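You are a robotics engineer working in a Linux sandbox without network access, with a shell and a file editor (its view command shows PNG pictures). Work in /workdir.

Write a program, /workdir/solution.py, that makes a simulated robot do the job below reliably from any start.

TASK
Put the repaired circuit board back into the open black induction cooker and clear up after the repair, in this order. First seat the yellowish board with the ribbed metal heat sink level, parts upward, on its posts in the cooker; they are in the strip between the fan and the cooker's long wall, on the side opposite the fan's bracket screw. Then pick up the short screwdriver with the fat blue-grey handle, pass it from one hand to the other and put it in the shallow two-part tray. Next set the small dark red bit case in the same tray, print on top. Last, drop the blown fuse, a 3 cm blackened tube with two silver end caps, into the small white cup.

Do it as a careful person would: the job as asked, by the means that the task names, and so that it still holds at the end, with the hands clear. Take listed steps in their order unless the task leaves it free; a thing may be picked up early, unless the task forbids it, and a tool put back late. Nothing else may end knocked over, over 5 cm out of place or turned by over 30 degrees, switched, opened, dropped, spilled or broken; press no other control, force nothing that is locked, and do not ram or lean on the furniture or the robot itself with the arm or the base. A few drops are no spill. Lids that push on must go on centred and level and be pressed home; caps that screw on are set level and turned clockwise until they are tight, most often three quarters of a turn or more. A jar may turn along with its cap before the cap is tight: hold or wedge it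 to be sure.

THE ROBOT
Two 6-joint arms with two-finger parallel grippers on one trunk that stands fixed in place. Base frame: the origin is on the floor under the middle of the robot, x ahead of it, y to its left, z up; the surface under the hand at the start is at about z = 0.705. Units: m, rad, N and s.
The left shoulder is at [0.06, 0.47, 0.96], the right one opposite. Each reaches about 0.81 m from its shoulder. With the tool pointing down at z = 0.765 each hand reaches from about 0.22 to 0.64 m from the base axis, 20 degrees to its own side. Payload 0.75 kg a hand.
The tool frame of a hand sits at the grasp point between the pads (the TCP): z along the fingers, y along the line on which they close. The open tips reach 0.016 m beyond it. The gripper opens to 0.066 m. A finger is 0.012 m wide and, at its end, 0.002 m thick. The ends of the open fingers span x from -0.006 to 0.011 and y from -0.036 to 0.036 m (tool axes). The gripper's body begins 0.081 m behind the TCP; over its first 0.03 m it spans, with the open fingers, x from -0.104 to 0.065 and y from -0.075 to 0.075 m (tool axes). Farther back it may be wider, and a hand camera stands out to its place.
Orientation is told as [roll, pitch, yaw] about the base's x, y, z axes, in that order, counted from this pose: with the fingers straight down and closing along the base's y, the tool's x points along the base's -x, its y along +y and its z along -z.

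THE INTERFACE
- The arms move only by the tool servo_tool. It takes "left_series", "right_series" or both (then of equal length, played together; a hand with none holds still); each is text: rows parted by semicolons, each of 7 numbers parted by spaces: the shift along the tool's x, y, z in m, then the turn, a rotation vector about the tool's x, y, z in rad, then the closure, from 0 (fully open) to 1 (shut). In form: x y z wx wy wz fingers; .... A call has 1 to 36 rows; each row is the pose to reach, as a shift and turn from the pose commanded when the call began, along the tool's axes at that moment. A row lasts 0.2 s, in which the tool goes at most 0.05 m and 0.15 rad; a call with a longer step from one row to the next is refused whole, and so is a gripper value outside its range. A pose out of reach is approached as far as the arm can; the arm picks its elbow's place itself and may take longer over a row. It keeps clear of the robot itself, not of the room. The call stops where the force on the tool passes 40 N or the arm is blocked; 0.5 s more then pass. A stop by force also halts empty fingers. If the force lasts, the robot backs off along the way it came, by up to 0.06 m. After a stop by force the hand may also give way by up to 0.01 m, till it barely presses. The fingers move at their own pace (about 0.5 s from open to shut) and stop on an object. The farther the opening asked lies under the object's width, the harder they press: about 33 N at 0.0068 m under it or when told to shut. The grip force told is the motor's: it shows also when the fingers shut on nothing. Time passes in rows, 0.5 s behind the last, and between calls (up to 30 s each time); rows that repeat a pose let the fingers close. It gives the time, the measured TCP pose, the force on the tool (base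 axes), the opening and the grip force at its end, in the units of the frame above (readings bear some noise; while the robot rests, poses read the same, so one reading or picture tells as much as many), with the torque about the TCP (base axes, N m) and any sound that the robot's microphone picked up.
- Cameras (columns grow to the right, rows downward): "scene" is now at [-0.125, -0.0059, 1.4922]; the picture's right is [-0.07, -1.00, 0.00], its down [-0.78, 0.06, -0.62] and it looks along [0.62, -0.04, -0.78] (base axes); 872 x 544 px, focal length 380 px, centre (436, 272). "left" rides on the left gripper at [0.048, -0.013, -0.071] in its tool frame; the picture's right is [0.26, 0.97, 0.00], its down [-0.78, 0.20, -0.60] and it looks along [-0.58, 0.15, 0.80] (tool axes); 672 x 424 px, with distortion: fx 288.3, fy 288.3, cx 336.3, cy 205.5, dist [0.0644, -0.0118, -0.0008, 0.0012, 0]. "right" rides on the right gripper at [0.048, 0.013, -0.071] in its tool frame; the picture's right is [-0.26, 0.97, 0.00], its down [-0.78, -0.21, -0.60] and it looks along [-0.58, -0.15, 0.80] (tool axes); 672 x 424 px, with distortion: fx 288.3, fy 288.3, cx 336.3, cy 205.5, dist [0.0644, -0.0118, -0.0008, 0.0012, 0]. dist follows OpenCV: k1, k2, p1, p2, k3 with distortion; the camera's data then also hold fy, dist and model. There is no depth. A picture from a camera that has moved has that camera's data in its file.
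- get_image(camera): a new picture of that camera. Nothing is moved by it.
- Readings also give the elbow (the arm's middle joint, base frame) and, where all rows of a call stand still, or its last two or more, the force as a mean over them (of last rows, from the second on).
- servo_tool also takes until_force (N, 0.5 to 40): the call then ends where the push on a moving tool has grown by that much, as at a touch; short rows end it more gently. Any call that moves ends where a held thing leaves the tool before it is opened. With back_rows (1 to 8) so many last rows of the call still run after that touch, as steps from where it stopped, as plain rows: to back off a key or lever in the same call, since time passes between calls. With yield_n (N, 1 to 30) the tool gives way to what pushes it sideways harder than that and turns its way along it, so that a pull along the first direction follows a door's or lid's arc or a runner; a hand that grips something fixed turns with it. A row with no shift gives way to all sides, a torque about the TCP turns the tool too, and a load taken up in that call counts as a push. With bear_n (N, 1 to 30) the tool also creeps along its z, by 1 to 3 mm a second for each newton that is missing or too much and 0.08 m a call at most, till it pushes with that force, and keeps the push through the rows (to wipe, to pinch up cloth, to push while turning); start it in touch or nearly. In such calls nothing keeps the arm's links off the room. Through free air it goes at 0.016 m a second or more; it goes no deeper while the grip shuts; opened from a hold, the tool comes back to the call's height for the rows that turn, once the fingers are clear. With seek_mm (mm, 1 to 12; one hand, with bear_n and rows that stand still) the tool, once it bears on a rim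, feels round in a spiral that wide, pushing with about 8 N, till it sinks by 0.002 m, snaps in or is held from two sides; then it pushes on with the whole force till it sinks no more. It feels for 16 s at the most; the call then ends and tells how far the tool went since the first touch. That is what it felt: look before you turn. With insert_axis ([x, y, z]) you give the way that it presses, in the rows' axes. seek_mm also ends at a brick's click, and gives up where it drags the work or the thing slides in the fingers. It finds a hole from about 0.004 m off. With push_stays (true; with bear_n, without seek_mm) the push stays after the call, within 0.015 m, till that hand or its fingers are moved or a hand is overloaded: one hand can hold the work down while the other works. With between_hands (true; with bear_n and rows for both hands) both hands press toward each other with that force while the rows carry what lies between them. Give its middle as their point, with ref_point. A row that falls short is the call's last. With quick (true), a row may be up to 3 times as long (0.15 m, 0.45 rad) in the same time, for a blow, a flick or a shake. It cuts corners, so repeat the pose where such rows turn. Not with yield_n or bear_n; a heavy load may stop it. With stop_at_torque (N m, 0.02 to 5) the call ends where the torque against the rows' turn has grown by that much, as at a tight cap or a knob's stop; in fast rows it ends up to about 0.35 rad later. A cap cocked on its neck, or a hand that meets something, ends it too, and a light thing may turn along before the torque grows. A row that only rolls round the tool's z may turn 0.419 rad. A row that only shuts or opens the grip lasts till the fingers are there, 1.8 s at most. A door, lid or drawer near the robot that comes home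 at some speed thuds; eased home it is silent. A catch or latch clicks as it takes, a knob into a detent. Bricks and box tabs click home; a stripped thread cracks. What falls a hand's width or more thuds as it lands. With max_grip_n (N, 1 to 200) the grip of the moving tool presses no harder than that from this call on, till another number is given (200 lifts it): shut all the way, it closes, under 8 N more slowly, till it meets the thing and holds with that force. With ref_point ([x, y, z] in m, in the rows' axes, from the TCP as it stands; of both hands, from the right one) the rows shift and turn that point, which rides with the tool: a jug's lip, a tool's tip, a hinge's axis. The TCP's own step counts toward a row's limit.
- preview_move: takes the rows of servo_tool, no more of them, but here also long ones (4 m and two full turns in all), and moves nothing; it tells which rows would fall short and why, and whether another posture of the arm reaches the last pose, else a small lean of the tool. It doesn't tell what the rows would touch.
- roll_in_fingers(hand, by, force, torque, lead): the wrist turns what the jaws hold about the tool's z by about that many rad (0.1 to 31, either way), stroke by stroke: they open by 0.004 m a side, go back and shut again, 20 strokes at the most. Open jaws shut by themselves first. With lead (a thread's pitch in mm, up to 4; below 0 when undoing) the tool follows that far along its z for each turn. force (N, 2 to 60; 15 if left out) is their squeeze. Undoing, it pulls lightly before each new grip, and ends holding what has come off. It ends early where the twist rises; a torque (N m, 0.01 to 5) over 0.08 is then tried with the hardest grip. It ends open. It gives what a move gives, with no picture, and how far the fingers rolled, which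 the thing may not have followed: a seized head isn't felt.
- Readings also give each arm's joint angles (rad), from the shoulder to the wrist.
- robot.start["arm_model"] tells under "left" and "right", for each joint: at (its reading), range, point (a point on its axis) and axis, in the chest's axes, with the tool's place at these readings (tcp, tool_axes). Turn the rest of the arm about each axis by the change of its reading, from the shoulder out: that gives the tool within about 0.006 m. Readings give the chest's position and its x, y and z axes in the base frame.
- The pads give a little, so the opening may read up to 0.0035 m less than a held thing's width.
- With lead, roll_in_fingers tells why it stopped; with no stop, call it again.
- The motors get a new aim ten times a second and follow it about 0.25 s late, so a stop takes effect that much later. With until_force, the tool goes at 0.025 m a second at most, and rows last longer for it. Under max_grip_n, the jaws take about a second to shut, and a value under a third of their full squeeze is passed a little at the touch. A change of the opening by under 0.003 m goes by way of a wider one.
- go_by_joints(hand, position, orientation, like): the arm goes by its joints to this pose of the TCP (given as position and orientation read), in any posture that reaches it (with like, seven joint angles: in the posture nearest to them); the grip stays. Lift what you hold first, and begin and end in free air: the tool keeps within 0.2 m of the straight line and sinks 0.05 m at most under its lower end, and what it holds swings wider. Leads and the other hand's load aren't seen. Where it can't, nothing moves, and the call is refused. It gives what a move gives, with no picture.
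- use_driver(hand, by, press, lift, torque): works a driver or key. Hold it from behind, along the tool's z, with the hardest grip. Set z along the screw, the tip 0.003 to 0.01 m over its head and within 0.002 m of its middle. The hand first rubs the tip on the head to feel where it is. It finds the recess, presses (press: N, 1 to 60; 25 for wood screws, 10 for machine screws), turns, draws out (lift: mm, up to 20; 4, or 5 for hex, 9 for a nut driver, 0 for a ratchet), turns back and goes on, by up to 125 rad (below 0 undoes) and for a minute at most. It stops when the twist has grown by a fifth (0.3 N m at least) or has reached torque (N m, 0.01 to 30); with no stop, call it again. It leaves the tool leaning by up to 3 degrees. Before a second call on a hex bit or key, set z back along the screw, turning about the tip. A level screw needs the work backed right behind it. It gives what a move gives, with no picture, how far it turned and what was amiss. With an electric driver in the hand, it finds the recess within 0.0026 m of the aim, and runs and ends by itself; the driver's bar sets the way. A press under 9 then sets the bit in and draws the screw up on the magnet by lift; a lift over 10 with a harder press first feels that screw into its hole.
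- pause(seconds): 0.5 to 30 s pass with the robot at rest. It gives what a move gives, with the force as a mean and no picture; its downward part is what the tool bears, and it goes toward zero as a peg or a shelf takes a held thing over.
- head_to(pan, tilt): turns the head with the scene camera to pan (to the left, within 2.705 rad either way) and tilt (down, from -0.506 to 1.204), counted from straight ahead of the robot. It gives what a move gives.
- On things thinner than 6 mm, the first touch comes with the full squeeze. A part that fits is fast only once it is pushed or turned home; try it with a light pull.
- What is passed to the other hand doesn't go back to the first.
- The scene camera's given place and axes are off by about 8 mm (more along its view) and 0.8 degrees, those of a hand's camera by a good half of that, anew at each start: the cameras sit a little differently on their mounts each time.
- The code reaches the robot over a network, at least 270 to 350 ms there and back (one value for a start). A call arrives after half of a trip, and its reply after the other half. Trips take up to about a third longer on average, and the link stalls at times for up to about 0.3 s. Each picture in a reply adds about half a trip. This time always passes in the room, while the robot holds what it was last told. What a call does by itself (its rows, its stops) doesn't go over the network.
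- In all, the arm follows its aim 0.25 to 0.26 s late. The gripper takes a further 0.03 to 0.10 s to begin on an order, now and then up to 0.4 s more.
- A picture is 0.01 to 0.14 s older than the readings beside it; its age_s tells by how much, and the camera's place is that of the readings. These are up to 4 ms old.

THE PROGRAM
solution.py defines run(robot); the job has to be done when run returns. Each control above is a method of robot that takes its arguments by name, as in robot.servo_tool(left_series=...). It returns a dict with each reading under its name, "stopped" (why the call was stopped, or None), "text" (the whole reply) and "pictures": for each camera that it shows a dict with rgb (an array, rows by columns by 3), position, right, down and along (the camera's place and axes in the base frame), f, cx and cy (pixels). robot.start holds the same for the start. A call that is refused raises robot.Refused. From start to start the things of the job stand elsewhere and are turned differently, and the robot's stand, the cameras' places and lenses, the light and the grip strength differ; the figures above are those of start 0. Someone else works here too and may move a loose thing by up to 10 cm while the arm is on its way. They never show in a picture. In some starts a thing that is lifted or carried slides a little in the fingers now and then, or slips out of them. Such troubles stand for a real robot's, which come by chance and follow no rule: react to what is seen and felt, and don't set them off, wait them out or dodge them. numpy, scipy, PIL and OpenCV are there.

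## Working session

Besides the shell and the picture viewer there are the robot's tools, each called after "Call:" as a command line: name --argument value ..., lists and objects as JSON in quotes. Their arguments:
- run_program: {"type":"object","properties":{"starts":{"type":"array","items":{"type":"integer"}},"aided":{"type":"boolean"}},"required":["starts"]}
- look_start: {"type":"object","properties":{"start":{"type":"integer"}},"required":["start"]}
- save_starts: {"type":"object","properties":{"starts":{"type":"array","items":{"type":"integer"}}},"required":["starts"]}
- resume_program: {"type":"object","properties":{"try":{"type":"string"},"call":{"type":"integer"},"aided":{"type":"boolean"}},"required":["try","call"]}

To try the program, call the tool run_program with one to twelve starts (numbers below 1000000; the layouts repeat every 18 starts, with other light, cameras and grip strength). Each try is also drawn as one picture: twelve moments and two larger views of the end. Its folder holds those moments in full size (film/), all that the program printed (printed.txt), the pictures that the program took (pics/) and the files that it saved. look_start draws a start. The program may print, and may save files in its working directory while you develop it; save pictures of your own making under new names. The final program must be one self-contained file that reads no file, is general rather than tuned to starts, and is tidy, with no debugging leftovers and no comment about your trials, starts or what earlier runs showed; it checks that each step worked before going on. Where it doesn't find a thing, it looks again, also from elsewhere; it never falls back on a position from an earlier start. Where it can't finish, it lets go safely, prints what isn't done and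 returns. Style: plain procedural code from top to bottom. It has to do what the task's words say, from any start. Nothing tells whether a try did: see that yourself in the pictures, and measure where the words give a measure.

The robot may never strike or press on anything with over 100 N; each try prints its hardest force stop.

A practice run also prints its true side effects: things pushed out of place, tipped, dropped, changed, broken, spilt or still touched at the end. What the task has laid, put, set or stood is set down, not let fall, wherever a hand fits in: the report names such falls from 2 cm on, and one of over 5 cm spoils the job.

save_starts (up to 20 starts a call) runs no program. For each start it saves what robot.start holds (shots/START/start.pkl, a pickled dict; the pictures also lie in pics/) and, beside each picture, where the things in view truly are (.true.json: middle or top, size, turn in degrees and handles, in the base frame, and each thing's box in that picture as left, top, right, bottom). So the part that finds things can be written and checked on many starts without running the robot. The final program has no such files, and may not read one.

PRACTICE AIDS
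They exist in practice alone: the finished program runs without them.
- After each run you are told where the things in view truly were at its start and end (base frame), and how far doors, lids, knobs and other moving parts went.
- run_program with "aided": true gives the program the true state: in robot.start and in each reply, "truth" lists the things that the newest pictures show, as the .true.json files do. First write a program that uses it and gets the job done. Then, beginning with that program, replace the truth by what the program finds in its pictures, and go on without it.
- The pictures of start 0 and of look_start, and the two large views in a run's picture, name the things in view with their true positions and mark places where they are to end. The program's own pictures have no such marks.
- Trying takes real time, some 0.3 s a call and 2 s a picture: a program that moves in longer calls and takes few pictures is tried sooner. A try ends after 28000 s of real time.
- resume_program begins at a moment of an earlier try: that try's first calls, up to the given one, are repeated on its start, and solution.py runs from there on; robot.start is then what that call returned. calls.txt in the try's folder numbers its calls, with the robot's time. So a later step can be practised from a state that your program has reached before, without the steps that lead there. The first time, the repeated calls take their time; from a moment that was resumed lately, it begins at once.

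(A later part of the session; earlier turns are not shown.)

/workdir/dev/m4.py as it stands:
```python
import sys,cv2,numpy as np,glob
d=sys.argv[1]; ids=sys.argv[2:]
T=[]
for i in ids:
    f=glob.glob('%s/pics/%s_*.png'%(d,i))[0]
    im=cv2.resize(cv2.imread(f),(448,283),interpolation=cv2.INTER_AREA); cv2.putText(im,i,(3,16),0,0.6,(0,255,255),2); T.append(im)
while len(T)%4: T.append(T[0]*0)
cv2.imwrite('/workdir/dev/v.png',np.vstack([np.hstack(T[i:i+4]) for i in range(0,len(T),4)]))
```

Call:
run_program --starts '[360,361,362,363,364,365,366,367,368]'

```text
start 360: the program ran to its end; ended at 536 s after 191 calls; force stops 0; side effects: none; picture: runs/031_start360/film.png
truly, at the start (base frame, m): cooker circuit board middle [0.446, -0.029, 0.756], turned -116.0 degrees; stubby screwdriver middle [0.371, 0.218, 0.717], turned -90.0 degrees; sorting tray middle [0.45, -0.23, 0.716], turned -90.0 degrees; dark red bit case middle [0.349, -0.221, 0.713], turned -18.0 degrees; blackened fuse middle [0.38, 0.139, 0.716], turned -90.0 degrees; parts washing cup middle [0.59, 0.19, 0.73], turned -90.0 degrees; lamp shade middle [0.605, -0.242, 1.047], turned to -0.0 degrees (shut -25.0, open 25.0); red-tipped tester probe middle [0.338, -0.123, 0.716], turned 3.0 degrees; black-tipped tester probe middle [0.336, -0.11, 0.716], turned 3.0 degrees; flat steel bar middle [0.312, -0.122, 0.708], turned -178.0 degrees; fan bracket screw middle [0.317, 0.023, 0.729], turned -88.0 degrees; fan motor middle [0.289, -0.319, 0.726], turned -70.0 degrees; red tester lead middle [0.427, -0.312, 0.732]; black tester lead middle [0.411, -0.323, 0.732]; cooker fan rotor middle [0.381, 0.016, 0.718], turned to -0.0 degrees (shut 0.0, open 360.0); induction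 cooker base middle [0.398, 0.084, 0.725], turned -88.0 degrees
truly, at the end (base frame, m): cooker circuit board middle [0.49, 0.015, 0.728], turned -88.0 degrees; cooker's board posts top [0.491, 0.015, 0.715], turned -88.0 degrees; stubby screwdriver middle [0.453, -0.266, 0.717], turned 177.0 degrees; sorting tray middle [0.451, -0.23, 0.716], turned -90.0 degrees; dark red bit case middle [0.452, -0.19, 0.716], turned 0.0 degrees; blackened fuse middle [0.591, 0.186, 0.712], turned -61.0 degrees; parts washing cup middle [0.59, 0.19, 0.73], turned -90.0 degrees; cooker mains cord middle [0.292, 0.37, 0.752]; stiff wire offcut middle [0.316, 0.375, 0.755], turned -5.0 degrees; stiff wire offcut middle [0.329, 0.379, 0.757], turned 53.0 degrees; stiff wire offcut middle [0.307, 0.399, 0.753], turned -9.0 degrees; stiff wire offcut middle [0.311, 0.393, 0.747], turned 128.0 degrees; turntable motor middle [0.326, 0.415, 0.757], turned -81.0 degrees; relay middle [0.312, 0.365, 0.74], turned -103.0 degrees; bridge rectifier middle [0.28, 0.389, 0.734], turned -119.0 degrees; ceramic terminal middle [0.3, 0.423, 0.737], turned 143.0 degrees
truly, parts that move: lamp shade turns from -25 (shut) to 25 (open) degrees: -0 at the start, -0 to -0 on the way, -0 at the end; cooker fan rotor turns from 0 (shut) to 360 (open) degrees: -0 at the start, -0 to -0 on the way, 0 at the end; digital multimeter dial turns from 0 (shut) to 135 (open) degrees: -0 at the start, -0 to -0 on the way, -0 at the end; torch switch slides from 0 (shut) to 5 (open) mm: 0 at the start, 0 to 0 on the way, 0 at the end; small fan rotor turns from 0 (shut) to 360 (open) degrees: 0 at the start, 0 to 0 on the way, 0 at the end

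start 361: the program ran to its end; ended at 602 s after 221 calls; force stops 1, the hardest at 40 N; side effects: none; picture: runs/031_start361/film.png
truly, at the start (base frame, m): cooker circuit board middle [0.446, 0.021, 0.756], turned -116.0 degrees; stubby screwdriver middle [0.372, 0.268, 0.717], turned -90.0 degrees; sorting tray middle [0.509, -0.167, 0.716], turned 93.0 degrees; dark red bit case middle [0.379, -0.203, 0.713], turned -87.0 degrees; blackened fuse middle [0.38, 0.189, 0.716], turned -90.0 degrees; parts washing cup middle [0.593, 0.222, 0.73], turned 4.0 degrees; red-tipped tester probe middle [0.338, -0.073, 0.716], turned 3.0 degrees; black-tipped tester probe middle [0.336, -0.06, 0.716], turned 3.0 degrees; flat steel bar middle [0.312, -0.072, 0.708], turned -178.0 degrees; lamp shade middle [0.605, -0.192, 1.047], turned to -0.0 degrees (shut -25.0, open 25.0); fan bracket screw middle [0.317, 0.073, 0.729], turned -88.0 degrees; red tester lead middle [0.426, -0.262, 0.734]; fan motor middle [0.289, -0.27, 0.726], turned -70.0 degrees; black tester lead middle [0.411, -0.273, 0.731]; cooker fan rotor middle [0.381, 0.066, 0.718], turned to -0.0 degrees (shut 0.0, open 360.0); induction cooker base middle [0.398, 0.134, 0.725], turned -88.0 degrees
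truly, at the end (base frame, m): cooker circuit board middle [0.493, 0.064, 0.728], turned -88.0 degrees; cooker's board posts top [0.493, 0.064, 0.715], turned -88.0 degrees; stubby screwdriver middle [0.514, -0.196, 0.717], turned 33.0 degrees; sorting tray middle [0.507, -0.164, 0.716], turned 93.0 degrees; dark red bit case middle [0.511, -0.128, 0.716], turned -7.0 degrees; blackened fuse middle [0.594, 0.228, 0.712], turned 27.0 degrees; parts washing cup middle [0.593, 0.222, 0.73], turned 4.0 degrees; cooker mains cord middle [0.293, 0.42, 0.752]; stiff wire offcut middle [0.316, 0.425, 0.755], turned -5.0 degrees; stiff wire offcut middle [0.329, 0.429, 0.757], turned 53.0 degrees; relay middle [0.312, 0.415, 0.74], turned -103.0 degrees; stiff wire offcut middle [0.307, 0.448, 0.753], turned -9.0 degrees; stiff wire offcut middle [0.311, 0.443, 0.747], turned 128.0 degrees; fan motor middle [0.289, -0.27, 0.726], turned -70.0 degrees; bridge rectifier middle [0.281, 0.439, 0.734], turned -119.0 degrees; turntable motor middle [0.326, 0.465, 0.757], turned -81.0 degrees
truly, parts that move: lamp shade turns from -25 (shut) to 25 (open) degrees: -0 at the start, -0 to -0 on the way, -0 at the end; cooker fan rotor turns from 0 (shut) to 360 (open) degrees: -0 at the start, -0 to 0.1 on the way, 0.1 at the end; torch switch slides from 0 (shut) to 5 (open) mm: 0 at the start, 0 to 0 on the way, 0 at the end; digital multimeter dial turns from 0 (shut) to 135 (open) degrees: -0 at the start, -0 to -0 on the way, -0 at the end; clamp meter jaw lever turns from 0 (shut) to 24 (open) degrees: -0 at the start, -0 to -0 on the way, -0 at the end; lamp switch slides from 0 (shut) to 8 (open) mm: 8 at the start, 8 to 8 on the way, 8 at the end; small fan rotor turns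 from 0 (shut) to 360 (open) degrees: 0 at the start, 0 to 0 on the way, 0 at the end
A setback in dropping the fuse into the cup: the left hand missed the fuse.

start 362: the program ran to its end; ended at 665 s after 236 calls; force stops 0; side effects: none; picture: runs/031_start362/film.png
truly, at the start (base frame, m): cooker circuit board middle [0.496, -0.029, 0.756], turned -116.0 degrees; stubby screwdriver middle [0.422, 0.218, 0.717], turned -90.0 degrees; sorting tray middle [0.519, -0.234, 0.716], turned 1.0 degrees; dark red bit case middle [0.329, -0.165, 0.713], turned 8.0 degrees; blackened fuse middle [0.43, 0.139, 0.716], turned -90.0 degrees; parts washing cup middle [0.64, 0.19, 0.73], turned -90.0 degrees; stiff wire offcut middle [0.366, 0.375, 0.755], turned -5.0 degrees; cooker mains cord middle [0.342, 0.37, 0.752]; stiff wire offcut middle [0.379, 0.379, 0.757], turned 53.0 degrees; fan bracket screw middle [0.367, 0.023, 0.729], turned -88.0 degrees; induction cooker base middle [0.448, 0.084, 0.725], turned -88.0 degrees; red meter probe middle [0.369, 0.305, 0.71], turned 176.0 degrees; digital multimeter dial middle [0.503, 0.317, 0.743], turned to -0.0 degrees (shut 0.0, open 135.0); relay middle [0.362, 0.365, 0.74], turned -103.0 degrees; capacitor middle [0.392, 0.365, 0.737], turned 105.0 degrees; black meter probe middle [0.374, 0.313, 0.71], turned 174.0 degrees
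truly, at the end (base frame, m): cooker circuit board middle [0.539, 0.017, 0.728], turned -88.0 degrees; cooker's board posts top [0.54, 0.015, 0.715], turned -88.0 degrees; stubby screwdriver middle [0.558, -0.236, 0.717], turned -118.0 degrees; sorting tray middle [0.519, -0.234, 0.716], turned 1.0 degrees; dark red bit case middle [0.488, -0.232, 0.716], turned -179.0 degrees; blackened fuse middle [0.636, 0.19, 0.712], turned -69.0 degrees; parts washing cup middle [0.64, 0.19, 0.73], turned -90.0 degrees; cooker mains cord middle [0.341, 0.369, 0.752]; stiff wire offcut middle [0.366, 0.375, 0.755], turned -5.0 degrees; stiff wire offcut middle [0.357, 0.398, 0.753], turned -9.0 degrees; bridge rectifier middle [0.331, 0.389, 0.734], turned -119.0 degrees; stiff wire offcut middle [0.361, 0.393, 0.747], turned 128.0 degrees; stiff wire offcut middle [0.379, 0.379, 0.757], turned 53.0 degrees; relay middle [0.362, 0.365, 0.74], turned -103.0 degrees; turntable motor middle [0.376, 0.415, 0.757], turned -81.0 degrees; fan motor middle [0.339, -0.32, 0.726], turned -70.0 degrees
truly, parts that move: digital multimeter dial turns from 0 (shut) to 135 (open) degrees: -0 at the start, -0 to -0 on the way, -0 at the end; lamp shade turns from -25 (shut) to 25 (open) degrees: -0 at the start, -0 to -0 on the way, -0 at the end; cooker fan rotor turns from 0 (shut) to 360 (open) degrees: -0 at the start, -0.1 to -0 on the way, -0.1 at the end; torch switch slides from 0 (shut) to 5 (open) mm: 0 at the start, 0 to 0 on the way, 0 at the end; small fan rotor turns from 0 (shut) to 360 (open) degrees: 0 at the start, 0 to 0 on the way, 0 at the end
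A setback in passing the screwdriver into the tray: the screwdriver slipped out of the left hand.

start 363: the program ran to its end; ended at 524 s after 192 calls; force stops 0; side effects: none; picture: runs/031_start363/film.png
truly, at the start (base frame, m): cooker circuit board middle [0.496, -0.029, 0.756], turned -116.0 degrees; stubby screwdriver middle [0.422, 0.218, 0.717], turned -90.0 degrees; sorting tray middle [0.502, -0.218, 0.716], turned 21.0 degrees; dark red bit case middle [0.355, -0.186, 0.713], turned -129.0 degrees; blackened fuse middle [0.43, 0.139, 0.716], turned -90.0 degrees; parts washing cup middle [0.64, 0.19, 0.73], turned -90.0 degrees; fan bracket screw middle [0.367, 0.023, 0.729], turned -88.0 degrees; induction cooker base middle [0.448, 0.084, 0.725], turned -88.0 degrees; cooker fan rotor middle [0.431, 0.016, 0.718], turned to -0.0 degrees (shut 0.0, open 360.0); red-tipped tester probe middle [0.388, -0.123, 0.716], turned 3.0 degrees; black-tipped tester probe middle [0.386, -0.11, 0.716], turned 3.0 degrees; flat steel bar middle [0.362, -0.122, 0.708], turned -178.0 degrees; red meter probe middle [0.369, 0.305, 0.71], turned 176.0 degrees; lamp shade middle [0.655, -0.242, 1.047], turned to -0.0 degrees (shut -25.0, open 25.0); black meter probe middle [0.374, 0.313, 0.71], turned 174.0 degrees; cooker mains cord middle [0.342, 0.37, 0.752]
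truly, at the end (base frame, m): cooker circuit board middle [0.542, 0.016, 0.728], turned -88.0 degrees; cooker's board posts top [0.541, 0.015, 0.715], turned -88.0 degrees; stubby screwdriver middle [0.547, -0.205, 0.717], turned -39.0 degrees; sorting tray middle [0.503, -0.217, 0.716], turned 20.0 degrees; dark red bit case middle [0.467, -0.223, 0.716], turned -70.0 degrees; blackened fuse middle [0.637, 0.188, 0.712], turned -18.0 degrees; parts washing cup middle [0.64, 0.19, 0.73], turned -90.0 degrees; cooker mains cord middle [0.342, 0.37, 0.752]; stiff wire offcut middle [0.366, 0.375, 0.755], turned -5.0 degrees; stiff wire offcut middle [0.357, 0.398, 0.753], turned -9.0 degrees; bridge rectifier middle [0.331, 0.389, 0.734], turned -119.0 degrees; stiff wire offcut middle [0.379, 0.379, 0.757], turned 53.0 degrees; stiff wire offcut middle [0.361, 0.393, 0.747], turned 128.0 degrees; relay middle [0.362, 0.365, 0.74], turned -103.0 degrees; turntable motor middle [0.376, 0.415, 0.757], turned -81.0 degrees; fan motor middle [0.339, -0.32, 0.726], turned -70.0 degrees
truly, parts that move: cooker fan rotor turns from 0 (shut) to 360 (open) degrees: -0 at the start, -0 to -0 on the way, 0 at the end; lamp shade turns from -25 (shut) to 25 (open) degrees: -0 at the start, -0 to -0 on the way, -0 at the end; digital multimeter dial turns from 0 (shut) to 135 (open) degrees: -0 at the start, -0 to -0 on the way, -0 at the end; torch switch slides from 0 (shut) to 5 (open) mm: 0 at the start, 0 to 0 on the way, 0 at the end; small fan rotor turns from 0 (shut) to 360 (open) degrees: 0 at the start, 0 to 0 on the way, 0 at the end

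start 364: the program ran to its end; ended at 537 s after 198 calls; force stops 0; side effects: none; picture: runs/031_start364/film.png
truly, at the start (base frame, m): cooker circuit board middle [0.496, -0.029, 0.756], turned -116.0 degrees; stubby screwdriver middle [0.421, 0.218, 0.717], turned -90.0 degrees; sorting tray middle [0.606, -0.195, 0.716], turned -3.0 degrees; dark red bit case middle [0.452, -0.253, 0.713], turned 25.0 degrees; blackened fuse middle [0.43, 0.139, 0.716], turned -90.0 degrees; parts washing cup middle [0.64, 0.19, 0.73], turned -90.0 degrees; red-tipped tester probe middle [0.388, -0.123, 0.716], turned 3.0 degrees; black-tipped tester probe middle [0.386, -0.11, 0.716], turned 3.0 degrees; induction cooker base middle [0.448, 0.084, 0.725], turned -88.0 degrees; fan bracket screw middle [0.367, 0.023, 0.729], turned -88.0 degrees; flat steel bar middle [0.362, -0.122, 0.708], turned -178.0 degrees; red meter probe middle [0.369, 0.305, 0.71], turned 176.0 degrees; stiff wire offcut middle [0.366, 0.375, 0.755], turned -5.0 degrees; cooker mains cord middle [0.342, 0.37, 0.752]; black meter probe middle [0.374, 0.314, 0.71], turned 174.0 degrees; digital multimeter dial middle [0.503, 0.317, 0.743], turned to -0.0 degrees (shut 0.0, open 135.0)
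truly, at the end (base frame, m): cooker circuit board middle [0.541, 0.016, 0.728], turned -88.0 degrees; cooker's board posts top [0.541, 0.015, 0.715], turned -88.0 degrees; stubby screwdriver middle [0.657, -0.193, 0.717], turned 70.0 degrees; sorting tray middle [0.604, -0.195, 0.716], turned -3.0 degrees; dark red bit case middle [0.566, -0.193, 0.716], turned -63.0 degrees; blackened fuse middle [0.644, 0.19, 0.712], turned -16.0 degrees; parts washing cup middle [0.639, 0.191, 0.73], turned -89.0 degrees; cooker mains cord middle [0.342, 0.37, 0.752]; stiff wire offcut middle [0.366, 0.375, 0.755], turned -5.0 degrees; stiff wire offcut middle [0.357, 0.399, 0.753], turned -9.0 degrees; bridge rectifier middle [0.33, 0.389, 0.734], turned -119.0 degrees; stiff wire offcut middle [0.361, 0.393, 0.747], turned 128.0 degrees; stiff wire offcut middle [0.379, 0.379, 0.757], turned 53.0 degrees; relay middle [0.362, 0.365, 0.74], turned -103.0 degrees; turntable motor middle [0.376, 0.415, 0.757], turned -81.0 degrees; fan motor middle [0.339, -0.319, 0.726], turned -70.0 degrees
truly, parts that move: digital multimeter dial turns from 0 (shut) to 135 (open) degrees: -0 at the start, -0 to -0 on the way, -0 at the end; cooker fan rotor turns from 0 (shut) to 360 (open) degrees: -0 at the start, -0 to -0 on the way, -0 at the end; torch switch slides from 0 (shut) to 5 (open) mm: 0 at the start, 0 to 0 on the way, 0 at the end; lamp shade turns from -25 (shut) to 25 (open) degrees: -0 at the start, -0 to -0 on the way, -0 at the end; small fan rotor turns from 0 (shut) to 360 (open) degrees: 0 at the start, 0 to 0 on the way, 0 at the end

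start 365: the program ran to its end; ended at 573 s after 207 calls; force stops 0; side effects: none; picture: runs/031_start365/film.png
truly, at the start (base frame, m): cooker circuit board middle [0.496, 0.021, 0.756], turned -116.0 degrees; cooker's board posts top [0.541, 0.065, 0.715], turned -88.0 degrees; stubby screwdriver middle [0.421, 0.268, 0.717], turned -90.0 degrees; sorting tray middle [0.548, -0.162, 0.716], turned -100.0 degrees; dark red bit case middle [0.438, -0.129, 0.713], turned -41.0 degrees; blackened fuse middle [0.43, 0.189, 0.716], turned -90.0 degrees; parts washing cup middle [0.64, 0.24, 0.73], turned -90.0 degrees; red-tipped tester probe middle [0.388, -0.073, 0.716], turned 3.0 degrees; black-tipped tester probe middle [0.386, -0.06, 0.716], turned 3.0 degrees; flat steel bar middle [0.362, -0.072, 0.708], turned -178.0 degrees; fan bracket screw middle [0.367, 0.073, 0.729], turned -88.0 degrees; induction cooker base middle [0.448, 0.134, 0.725], turned -88.0 degrees; cooker fan rotor middle [0.431, 0.066, 0.718], turned to -0.0 degrees (shut 0.0, open 360.0); fan motor middle [0.339, -0.269, 0.726], turned -70.0 degrees; red meter probe middle [0.369, 0.355, 0.71], turned 176.0 degrees; lamp shade middle [0.655, -0.192, 1.047], turned to -0.0 degrees (shut -25.0, open 25.0)
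truly, at the end (base frame, m): cooker circuit board middle [0.543, 0.064, 0.728], turned -89.0 degrees; cooker's board posts top [0.542, 0.065, 0.715], turned -88.0 degrees; stubby screwdriver middle [0.552, -0.192, 0.717], turned 23.0 degrees; sorting tray middle [0.548, -0.162, 0.716], turned -100.0 degrees; dark red bit case middle [0.558, -0.124, 0.716], turned -9.0 degrees; blackened fuse middle [0.636, 0.241, 0.712], turned 0.0 degrees; parts washing cup middle [0.64, 0.24, 0.73], turned -90.0 degrees; cooker mains cord middle [0.342, 0.42, 0.752]; stiff wire offcut middle [0.366, 0.425, 0.755], turned -5.0 degrees; stiff wire offcut middle [0.379, 0.429, 0.757], turned 53.0 degrees; relay middle [0.362, 0.415, 0.74], turned -103.0 degrees; stiff wire offcut middle [0.357, 0.449, 0.753], turned -9.0 degrees; stiff wire offcut middle [0.361, 0.443, 0.747], turned 128.0 degrees; fan motor middle [0.339, -0.269, 0.726], turned -70.0 degrees; turntable motor middle [0.376, 0.465, 0.757], turned -81.0 degrees; red biscuit tin middle [0.363, 0.443, 0.737], turned -90.0 degrees
truly, parts that move: cooker fan rotor turns from 0 (shut) to 360 (open) degrees: -0 at the start, -0 to 0.1 on the way, 0.1 at the end; lamp shade turns from -25 (shut) to 25 (open) degrees: -0 at the start, -0 to -0 on the way, -0 at the end; torch switch slides from 0 (shut) to 5 (open) mm: 0 at the start, 0 to 0 on the way, 0 at the end; digital multimeter dial turns from 0 (shut) to 135 (open) degrees: -0 at the start, -0 to -0 on the way, -0 at the end; clamp meter jaw lever turns from 0 (shut) to 24 (open) degrees: -0 at the start, -0 to -0 on the way, -0 at the end; lamp switch slides from 0 (shut) to 8 (open) mm: 8 at the start, 8 to 8 on the way, 8 at the end; small fan rotor turns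 from 0 (shut) to 360 (open) degrees: 0 at the start, 0 to 0 on the way, 0 at the end

start 366: the program ran to its end; ended at 567 s after 203 calls; force stops 0; side effects: none; picture: runs/031_start366/film.png
truly, at the start (base frame, m): cooker circuit board middle [0.546, -0.079, 0.756], turned -116.0 degrees; stubby screwdriver middle [0.472, 0.168, 0.717], turned -90.0 degrees; sorting tray middle [0.55, -0.28, 0.716], turned -90.0 degrees; dark red bit case middle [0.432, -0.235, 0.713], turned 64.0 degrees; blackened fuse middle [0.48, 0.089, 0.716], turned -90.0 degrees; parts washing cup middle [0.69, 0.14, 0.73], turned -90.0 degrees; lamp shade middle [0.705, -0.292, 1.047], turned to -0.0 degrees (shut -25.0, open 25.0); fan motor middle [0.389, -0.37, 0.726], turned -70.0 degrees; black tester lead middle [0.511, -0.373, 0.732]; red tester lead middle [0.526, -0.362, 0.732]; red-tipped tester probe middle [0.438, -0.173, 0.716], turned 3.0 degrees; black-tipped tester probe middle [0.436, -0.16, 0.716], turned 3.0 degrees; flat steel bar middle [0.412, -0.172, 0.708], turned -178.0 degrees; round steel tube middle [0.543, -0.394, 0.716], turned -2.0 degrees; cooker fan rotor middle [0.481, -0.034, 0.718], turned to -0.0 degrees (shut 0.0, open 360.0); wooden mallet middle [0.646, -0.51, 0.742], turned -99.0 degrees
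truly, at the end (base frame, m): cooker circuit board middle [0.592, -0.036, 0.728], turned -88.0 degrees; cooker's board posts top [0.591, -0.035, 0.715], turned -88.0 degrees; stubby screwdriver middle [0.551, -0.316, 0.717], turned 177.0 degrees; sorting tray middle [0.551, -0.278, 0.716], turned -90.0 degrees; dark red bit case middle [0.554, -0.238, 0.716], turned 0.0 degrees; blackened fuse middle [0.686, 0.136, 0.712], turned -75.0 degrees; parts washing cup middle [0.688, 0.14, 0.73], turned -90.0 degrees; cooker mains cord middle [0.392, 0.32, 0.752]; stiff wire offcut middle [0.407, 0.348, 0.753], turned -9.0 degrees; stiff wire offcut middle [0.416, 0.325, 0.755], turned -5.0 degrees; stiff wire offcut middle [0.411, 0.343, 0.747], turned 128.0 degrees; turntable motor middle [0.426, 0.365, 0.757], turned -81.0 degrees; ceramic terminal middle [0.4, 0.373, 0.737], turned 143.0 degrees; stiff wire offcut middle [0.429, 0.329, 0.757], turned 53.0 degrees; fan motor middle [0.389, -0.37, 0.726], turned -70.0 degrees; relay middle [0.412, 0.315, 0.74], turned -103.0 degrees
truly, parts that move: lamp shade turns from -25 (shut) to 25 (open) degrees: -0 at the start, -0 to -0 on the way, -0 at the end; cooker fan rotor turns from 0 (shut) to 360 (open) degrees: -0 at the start, -0 to -0 on the way, -0 at the end; digital multimeter dial turns from 0 (shut) to 135 (open) degrees: -0 at the start, -0 to -0 on the way, -0 at the end; torch switch slides from 0 (shut) to 5 (open) mm: 0 at the start, 0 to 0 on the way, 0 at the end; lamp switch slides from 0 (shut) to 8 (open) mm: 8 at the start, 8 to 8 on the way, 8 at the end; small fan rotor turns from 0 (shut) to 360 (open) degrees: 0 at the start, 0 to 0 on the way, 0 at the end; needle multimeter dial turns from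 0 (shut) to 80 (open) degrees: 0 at the start, 0 to 0 on the way, 0 at the end

start 367: the program ran to its end; ended at 537 s after 200 calls; force stops 0; side effects: none; picture: runs/031_start367/film.png
truly, at the start (base frame, m): cooker circuit board middle [0.496, -0.079, 0.756], turned -116.0 degrees; stubby screwdriver middle [0.421, 0.168, 0.717], turned -90.0 degrees; sorting tray middle [0.538, -0.255, 0.716], turned -83.0 degrees; dark red bit case middle [0.331, -0.273, 0.713], turned 54.0 degrees; blackened fuse middle [0.43, 0.089, 0.716], turned -90.0 degrees; parts washing cup middle [0.64, 0.14, 0.73], turned -90.0 degrees; lamp shade middle [0.655, -0.292, 1.047], turned to -0.0 degrees (shut -25.0, open 25.0); fan bracket screw middle [0.367, -0.027, 0.729], turned -88.0 degrees; red-tipped tester probe middle [0.388, -0.173, 0.716], turned 3.0 degrees; black-tipped tester probe middle [0.386, -0.16, 0.716], turned 3.0 degrees; flat steel bar middle [0.362, -0.172, 0.708], turned -178.0 degrees; induction cooker base middle [0.448, 0.034, 0.725], turned -88.0 degrees; fan motor middle [0.339, -0.369, 0.726], turned -70.0 degrees; cooker fan rotor middle [0.431, -0.034, 0.718], turned to 0.0 degrees (shut 0.0, open 360.0); black tester lead middle [0.461, -0.373, 0.731]; red tester lead middle [0.472, -0.365, 0.729]
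truly, at the end (base frame, m): cooker circuit board middle [0.542, -0.034, 0.728], turned -88.0 degrees; cooker's board posts top [0.541, -0.035, 0.715], turned -88.0 degrees; stubby screwdriver middle [0.546, -0.286, 0.717], turned 39.0 degrees; sorting tray middle [0.537, -0.253, 0.716], turned -83.0 degrees; dark red bit case middle [0.534, -0.216, 0.716], turned -22.0 degrees; blackened fuse middle [0.639, 0.139, 0.712], turned -40.0 degrees; parts washing cup middle [0.635, 0.14, 0.73], turned -93.0 degrees; cooker mains cord middle [0.342, 0.32, 0.752]; stiff wire offcut middle [0.357, 0.349, 0.753], turned -9.0 degrees; stiff wire offcut middle [0.366, 0.325, 0.755], turned -5.0 degrees; stiff wire offcut middle [0.361, 0.343, 0.747], turned 128.0 degrees; bridge rectifier middle [0.33, 0.339, 0.734], turned -119.0 degrees; turntable motor middle [0.376, 0.365, 0.757], turned -81.0 degrees; stiff wire offcut middle [0.379, 0.329, 0.757], turned 53.0 degrees; ceramic terminal middle [0.35, 0.373, 0.737], turned 143.0 degrees; relay middle [0.362, 0.315, 0.74], turned -103.0 degrees
truly, parts that move: lamp shade turns from -25 (shut) to 25 (open) degrees: -0 at the start, -0 to -0 on the way, -0 at the end; cooker fan rotor turns from 0 (shut) to 360 (open) degrees: 0 at the start, 0 to 0 on the way, 0 at the end; digital multimeter dial turns from 0 (shut) to 135 (open) degrees: -0 at the start, -0 to -0 on the way, -0 at the end; torch switch slides from 0 (shut) to 5 (open) mm: 0 at the start, 0 to 0 on the way, 0 at the end; small fan rotor turns from 0 (shut) to 360 (open) degrees: 0 at the start, 0 to 0 on the way, 0 at the end

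start 368: the program ran to its end; ended at 522 s after 192 calls; force stops 0; side effects: none; picture: runs/031_start368/film.png
truly, at the start (base frame, m): cooker circuit board middle [0.546, 0.021, 0.756], turned -116.0 degrees; cooker's board posts top [0.591, 0.065, 0.715], turned -88.0 degrees; stubby screwdriver middle [0.472, 0.268, 0.717], turned -90.0 degrees; sorting tray middle [0.573, -0.144, 0.716], turned 88.0 degrees; dark red bit case middle [0.428, -0.133, 0.713], turned 18.0 degrees; blackened fuse middle [0.48, 0.189, 0.716], turned -90.0 degrees; parts washing cup middle [0.69, 0.24, 0.73], turned -90.0 degrees; fan bracket screw middle [0.417, 0.073, 0.729], turned -88.0 degrees; induction cooker base middle [0.498, 0.133, 0.725], turned -88.0 degrees; red meter probe middle [0.419, 0.355, 0.71], turned 176.0 degrees; cooker mains cord middle [0.392, 0.42, 0.752]; stiff wire offcut middle [0.416, 0.425, 0.755], turned -5.0 degrees; black meter probe middle [0.424, 0.363, 0.71], turned 174.0 degrees; relay middle [0.412, 0.415, 0.74], turned -103.0 degrees; stiff wire offcut middle [0.429, 0.429, 0.757], turned 53.0 degrees; capacitor middle [0.442, 0.415, 0.737], turned 105.0 degrees
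truly, at the end (base frame, m): cooker circuit board middle [0.592, 0.064, 0.728], turned -88.0 degrees; cooker's board posts top [0.591, 0.065, 0.715], turned -88.0 degrees; stubby screwdriver middle [0.576, -0.172, 0.717], turned 27.0 degrees; sorting tray middle [0.572, -0.141, 0.716], turned 88.0 degrees; dark red bit case middle [0.576, -0.099, 0.716], turned 8.0 degrees; blackened fuse middle [0.684, 0.237, 0.712], turned -41.0 degrees; parts washing cup middle [0.685, 0.238, 0.73], turned -95.0 degrees; cooker mains cord middle [0.392, 0.42, 0.752]; stiff wire offcut middle [0.416, 0.425, 0.755], turned -5.0 degrees; bridge rectifier middle [0.381, 0.439, 0.734], turned -119.0 degrees; stiff wire offcut middle [0.407, 0.448, 0.753], turned -9.0 degrees; relay middle [0.412, 0.415, 0.74], turned -103.0 degrees; stiff wire offcut middle [0.411, 0.443, 0.747], turned 128.0 degrees; fan motor middle [0.389, -0.27, 0.726], turned -70.0 degrees; stiff wire offcut middle [0.429, 0.429, 0.757], turned 53.0 degrees; turntable motor middle [0.426, 0.465, 0.757], turned -81.0 degrees
truly, parts that move: cooker fan rotor turns from 0 (shut) to 360 (open) degrees: -0 at the start, -0 to -0 on the way, -0 at the end; torch switch slides from 0 (shut) to 5 (open) mm: 0 at the start, 0 to 0 on the way, 0 at the end; digital multimeter dial turns from 0 (shut) to 135 (open) degrees: -0 at the start, -0 to -0 on the way, -0 at the end; clamp meter jaw lever turns from 0 (shut) to 24 (open) degrees: -0 at the start, -0 to -0 on the way, -0 at the end; lamp shade turns from -25 (shut) to 25 (open) degrees: -0 at the start, -0 to -0 on the way, -0 at the end; small fan rotor turns from 0 (shut) to 360 (open) degrees: 0 at the start, 0 to 0 on the way, 0 at the end
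```

```bash
cd /workdir; cmp solution.py dev/solution_031.py && echo same; ls runs | tail -10; for s in 361 362; do echo "== $s"; cat runs/031_start$s/printed.txt; ls runs/031_start$s/pics | grep png | tr '\n' ' '; echo; done; grep -v 'servo_tool$\|get_image$\|pause$' runs/031_start361/calls.txt; tail -62 runs/031_start361/calls.txt | tr '\n' ';'
```

```text
same
030_start356
031_start360
031_start361
031_start362
031_start363
031_start364
031_start365
031_start366
031_start367
031_start368
== 361
A setback in dropping the fuse into the cup: the left hand missed the fuse.
000_left.png 000_right.png 000_scene.png 007_scene.png 009_left.png 012_left.png 015_left.png 017_left.png 020_left.png 022_left.png 025_left.png 029_right.png 031_right.png 034_right.png 036_right.png 039_right.png 041_right.png 044_right.png 049_right.png 052_right.png 056_left.png 075_left.png 084_left.png 091_left.png 095_left.png 103_left.png 106_left.png 110_right.png 112_right.png 116_left.png 119_left.png 122_left.png 143_right.png 160_right.png 163_right.png 166_right.png 168_right.png 170_right.png 172_right.png 175_right.png 188_right.png 198_right.png 200_right.png 205_left.png 207_left.png 209_left.png 211_left.png 213_left.png 226_left.png 228_left.png 231_left.png 233_left.png 235_left.png 237_left.png 247_left.png 256_left.png 258_left.png 
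== 362
A setback in passing the screwdriver into the tray: the screwdriver slipped out of the left hand.
000_left.png 000_right.png 000_scene.png 007_scene.png 009_left.png 012_left.png 015_left.png 017_left.png 020_left.png 022_left.png 025_left.png 029_right.png 031_right.png 034_right.png 036_right.png 039_right.png 041_right.png 044_right.png 049_right.png 052_right.png 055_right.png 071_right.png 076_right.png 085_right.png 091_right.png 100_right.png 102_right.png 105_right.png 107_right.png 111_left.png 114_left.png 117_left.png 134_right.png 136_right.png 141_left.png 143_left.png 146_left.png 149_left.png 151_left.png 153_left.png 156_left.png 184_right.png 196_right.png 199_right.png 201_right.png 203_right.png 206_right.png 208_right.png 210_right.png 224_right.png 236_right.png 238_right.png 242_left.png 244_left.png 247_left.png 249_left.png 251_left.png 262_left.png 272_left.png 274_left.png 
5 10.6 s head_to
160 451.3 s servo_tool;161 452.8 s servo_tool;162 454.9 s servo_tool;163 457.0 s servo_tool;164 457.3 s get_image;165 465.0 s servo_tool;166 465.4 s get_image;167 472.3 s servo_tool;168 474.4 s servo_tool;169 480.9 s servo_tool;170 481.3 s get_image;171 487.4 s servo_tool;172 487.8 s get_image;173 492.8 s servo_tool;174 493.2 s get_image;175 500.4 s servo_tool;176 500.8 s get_image;177 504.7 s servo_tool;178 505.1 s get_image;179 508.2 s servo_tool;180 509.6 s servo_tool;181 511.1 s servo_tool;182 512.9 s servo_tool;183 514.1 s servo_tool;184 515.4 s servo_tool;185 517.5 s servo_tool;186 519.3 s servo_tool;187 521.0 s servo_tool;188 523.3 s servo_tool;189 526.8 s servo_tool;190 527.2 s get_image;191 532.5 s servo_tool;192 532.9 s get_image;193 538.0 s servo_tool;194 538.3 s get_image;195 545.0 s servo_tool;196 545.3 s get_image;197 552.4 s servo_tool;198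 552.8 s get_image;199 557.3 s servo_tool;200 557.7 s get_image;201 561.2 s servo_tool;202 562.5 s servo_tool;203 564.0 s servo_tool;204 565.0 s servo_tool;205 566.8 s servo_tool;206 569.1 s servo_tool;207 571.2 s servo_tool;208 575.0 s servo_tool;209 575.3 s get_image;210 578.1 s servo_tool;211 579.6 s servo_tool;212 581.7 s servo_tool;213 583.4 s servo_tool;214 584.6 s servo_tool;215 586.0 s servo_tool;216 588.4 s servo_tool;217 590.3 s servo_tool;218 590.7 s get_image;219 595.9 s servo_tool;220 596.2 s get_image;221 601.4 s servo_tool;
```

```bash
cd /workdir; python dev/m4.py runs/031_start361 209 211 213 231 233 235 237 247; cp dev/v.png dev/v1.png; python dev/m4.py runs/031_start362 111 114 117 141 143 146 149 151 153 156 184 196; python - <<'E'
import cv2,numpy as np
a=cv2.imread('/workdir/dev/v1.png'); b=cv2.imread('/workdir/dev/v.png')
cv2.imwrite('/workdir/dev/v1.png',np.vstack([a,b]))
E
sed -n '88,135p' runs/031_start362/calls.txt | tr '\n' ';'
```

```text
88 229.3 s servo_tool;89 229.6 s get_image;90 240.7 s servo_tool;91 241.1 s get_image;92 256.7 s servo_tool;93 257.0 s get_image;94 260.0 s servo_tool;95 261.2 s servo_tool;96 262.6 s servo_tool;97 264.5 s servo_tool;98 266.6 s servo_tool;99 269.9 s servo_tool;100 271.5 s servo_tool;101 273.8 s servo_tool;102 275.8 s servo_tool;103 280.7 s servo_tool;104 284.1 s servo_tool;105 288.2 s servo_tool;106 290.2 s servo_tool;107 295.1 s servo_tool;108 295.4 s get_image;109 301.8 s servo_tool;110 302.2 s get_image;111 318.7 s servo_tool;112 321.4 s servo_tool;113 325.3 s servo_tool;114 325.6 s get_image;115 335.4 s servo_tool;116 335.8 s get_image;117 349.3 s servo_tool;118 349.6 s get_image;119 359.7 s servo_tool;120 360.0 s get_image;121 366.2 s servo_tool;122 366.6 s get_image;123 376.2 s servo_tool;124 376.5 s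 get_image;125 389.6 s servo_tool;126 390.0 s get_image;127 392.8 s servo_tool;128 394.3 s servo_tool;129 395.3 s servo_tool;130 396.3 s servo_tool;131 397.8 s servo_tool;132 398.8 s servo_tool;133 399.8 s servo_tool;134 400.8 s servo_tool;135 401.9 s servo_tool;
```

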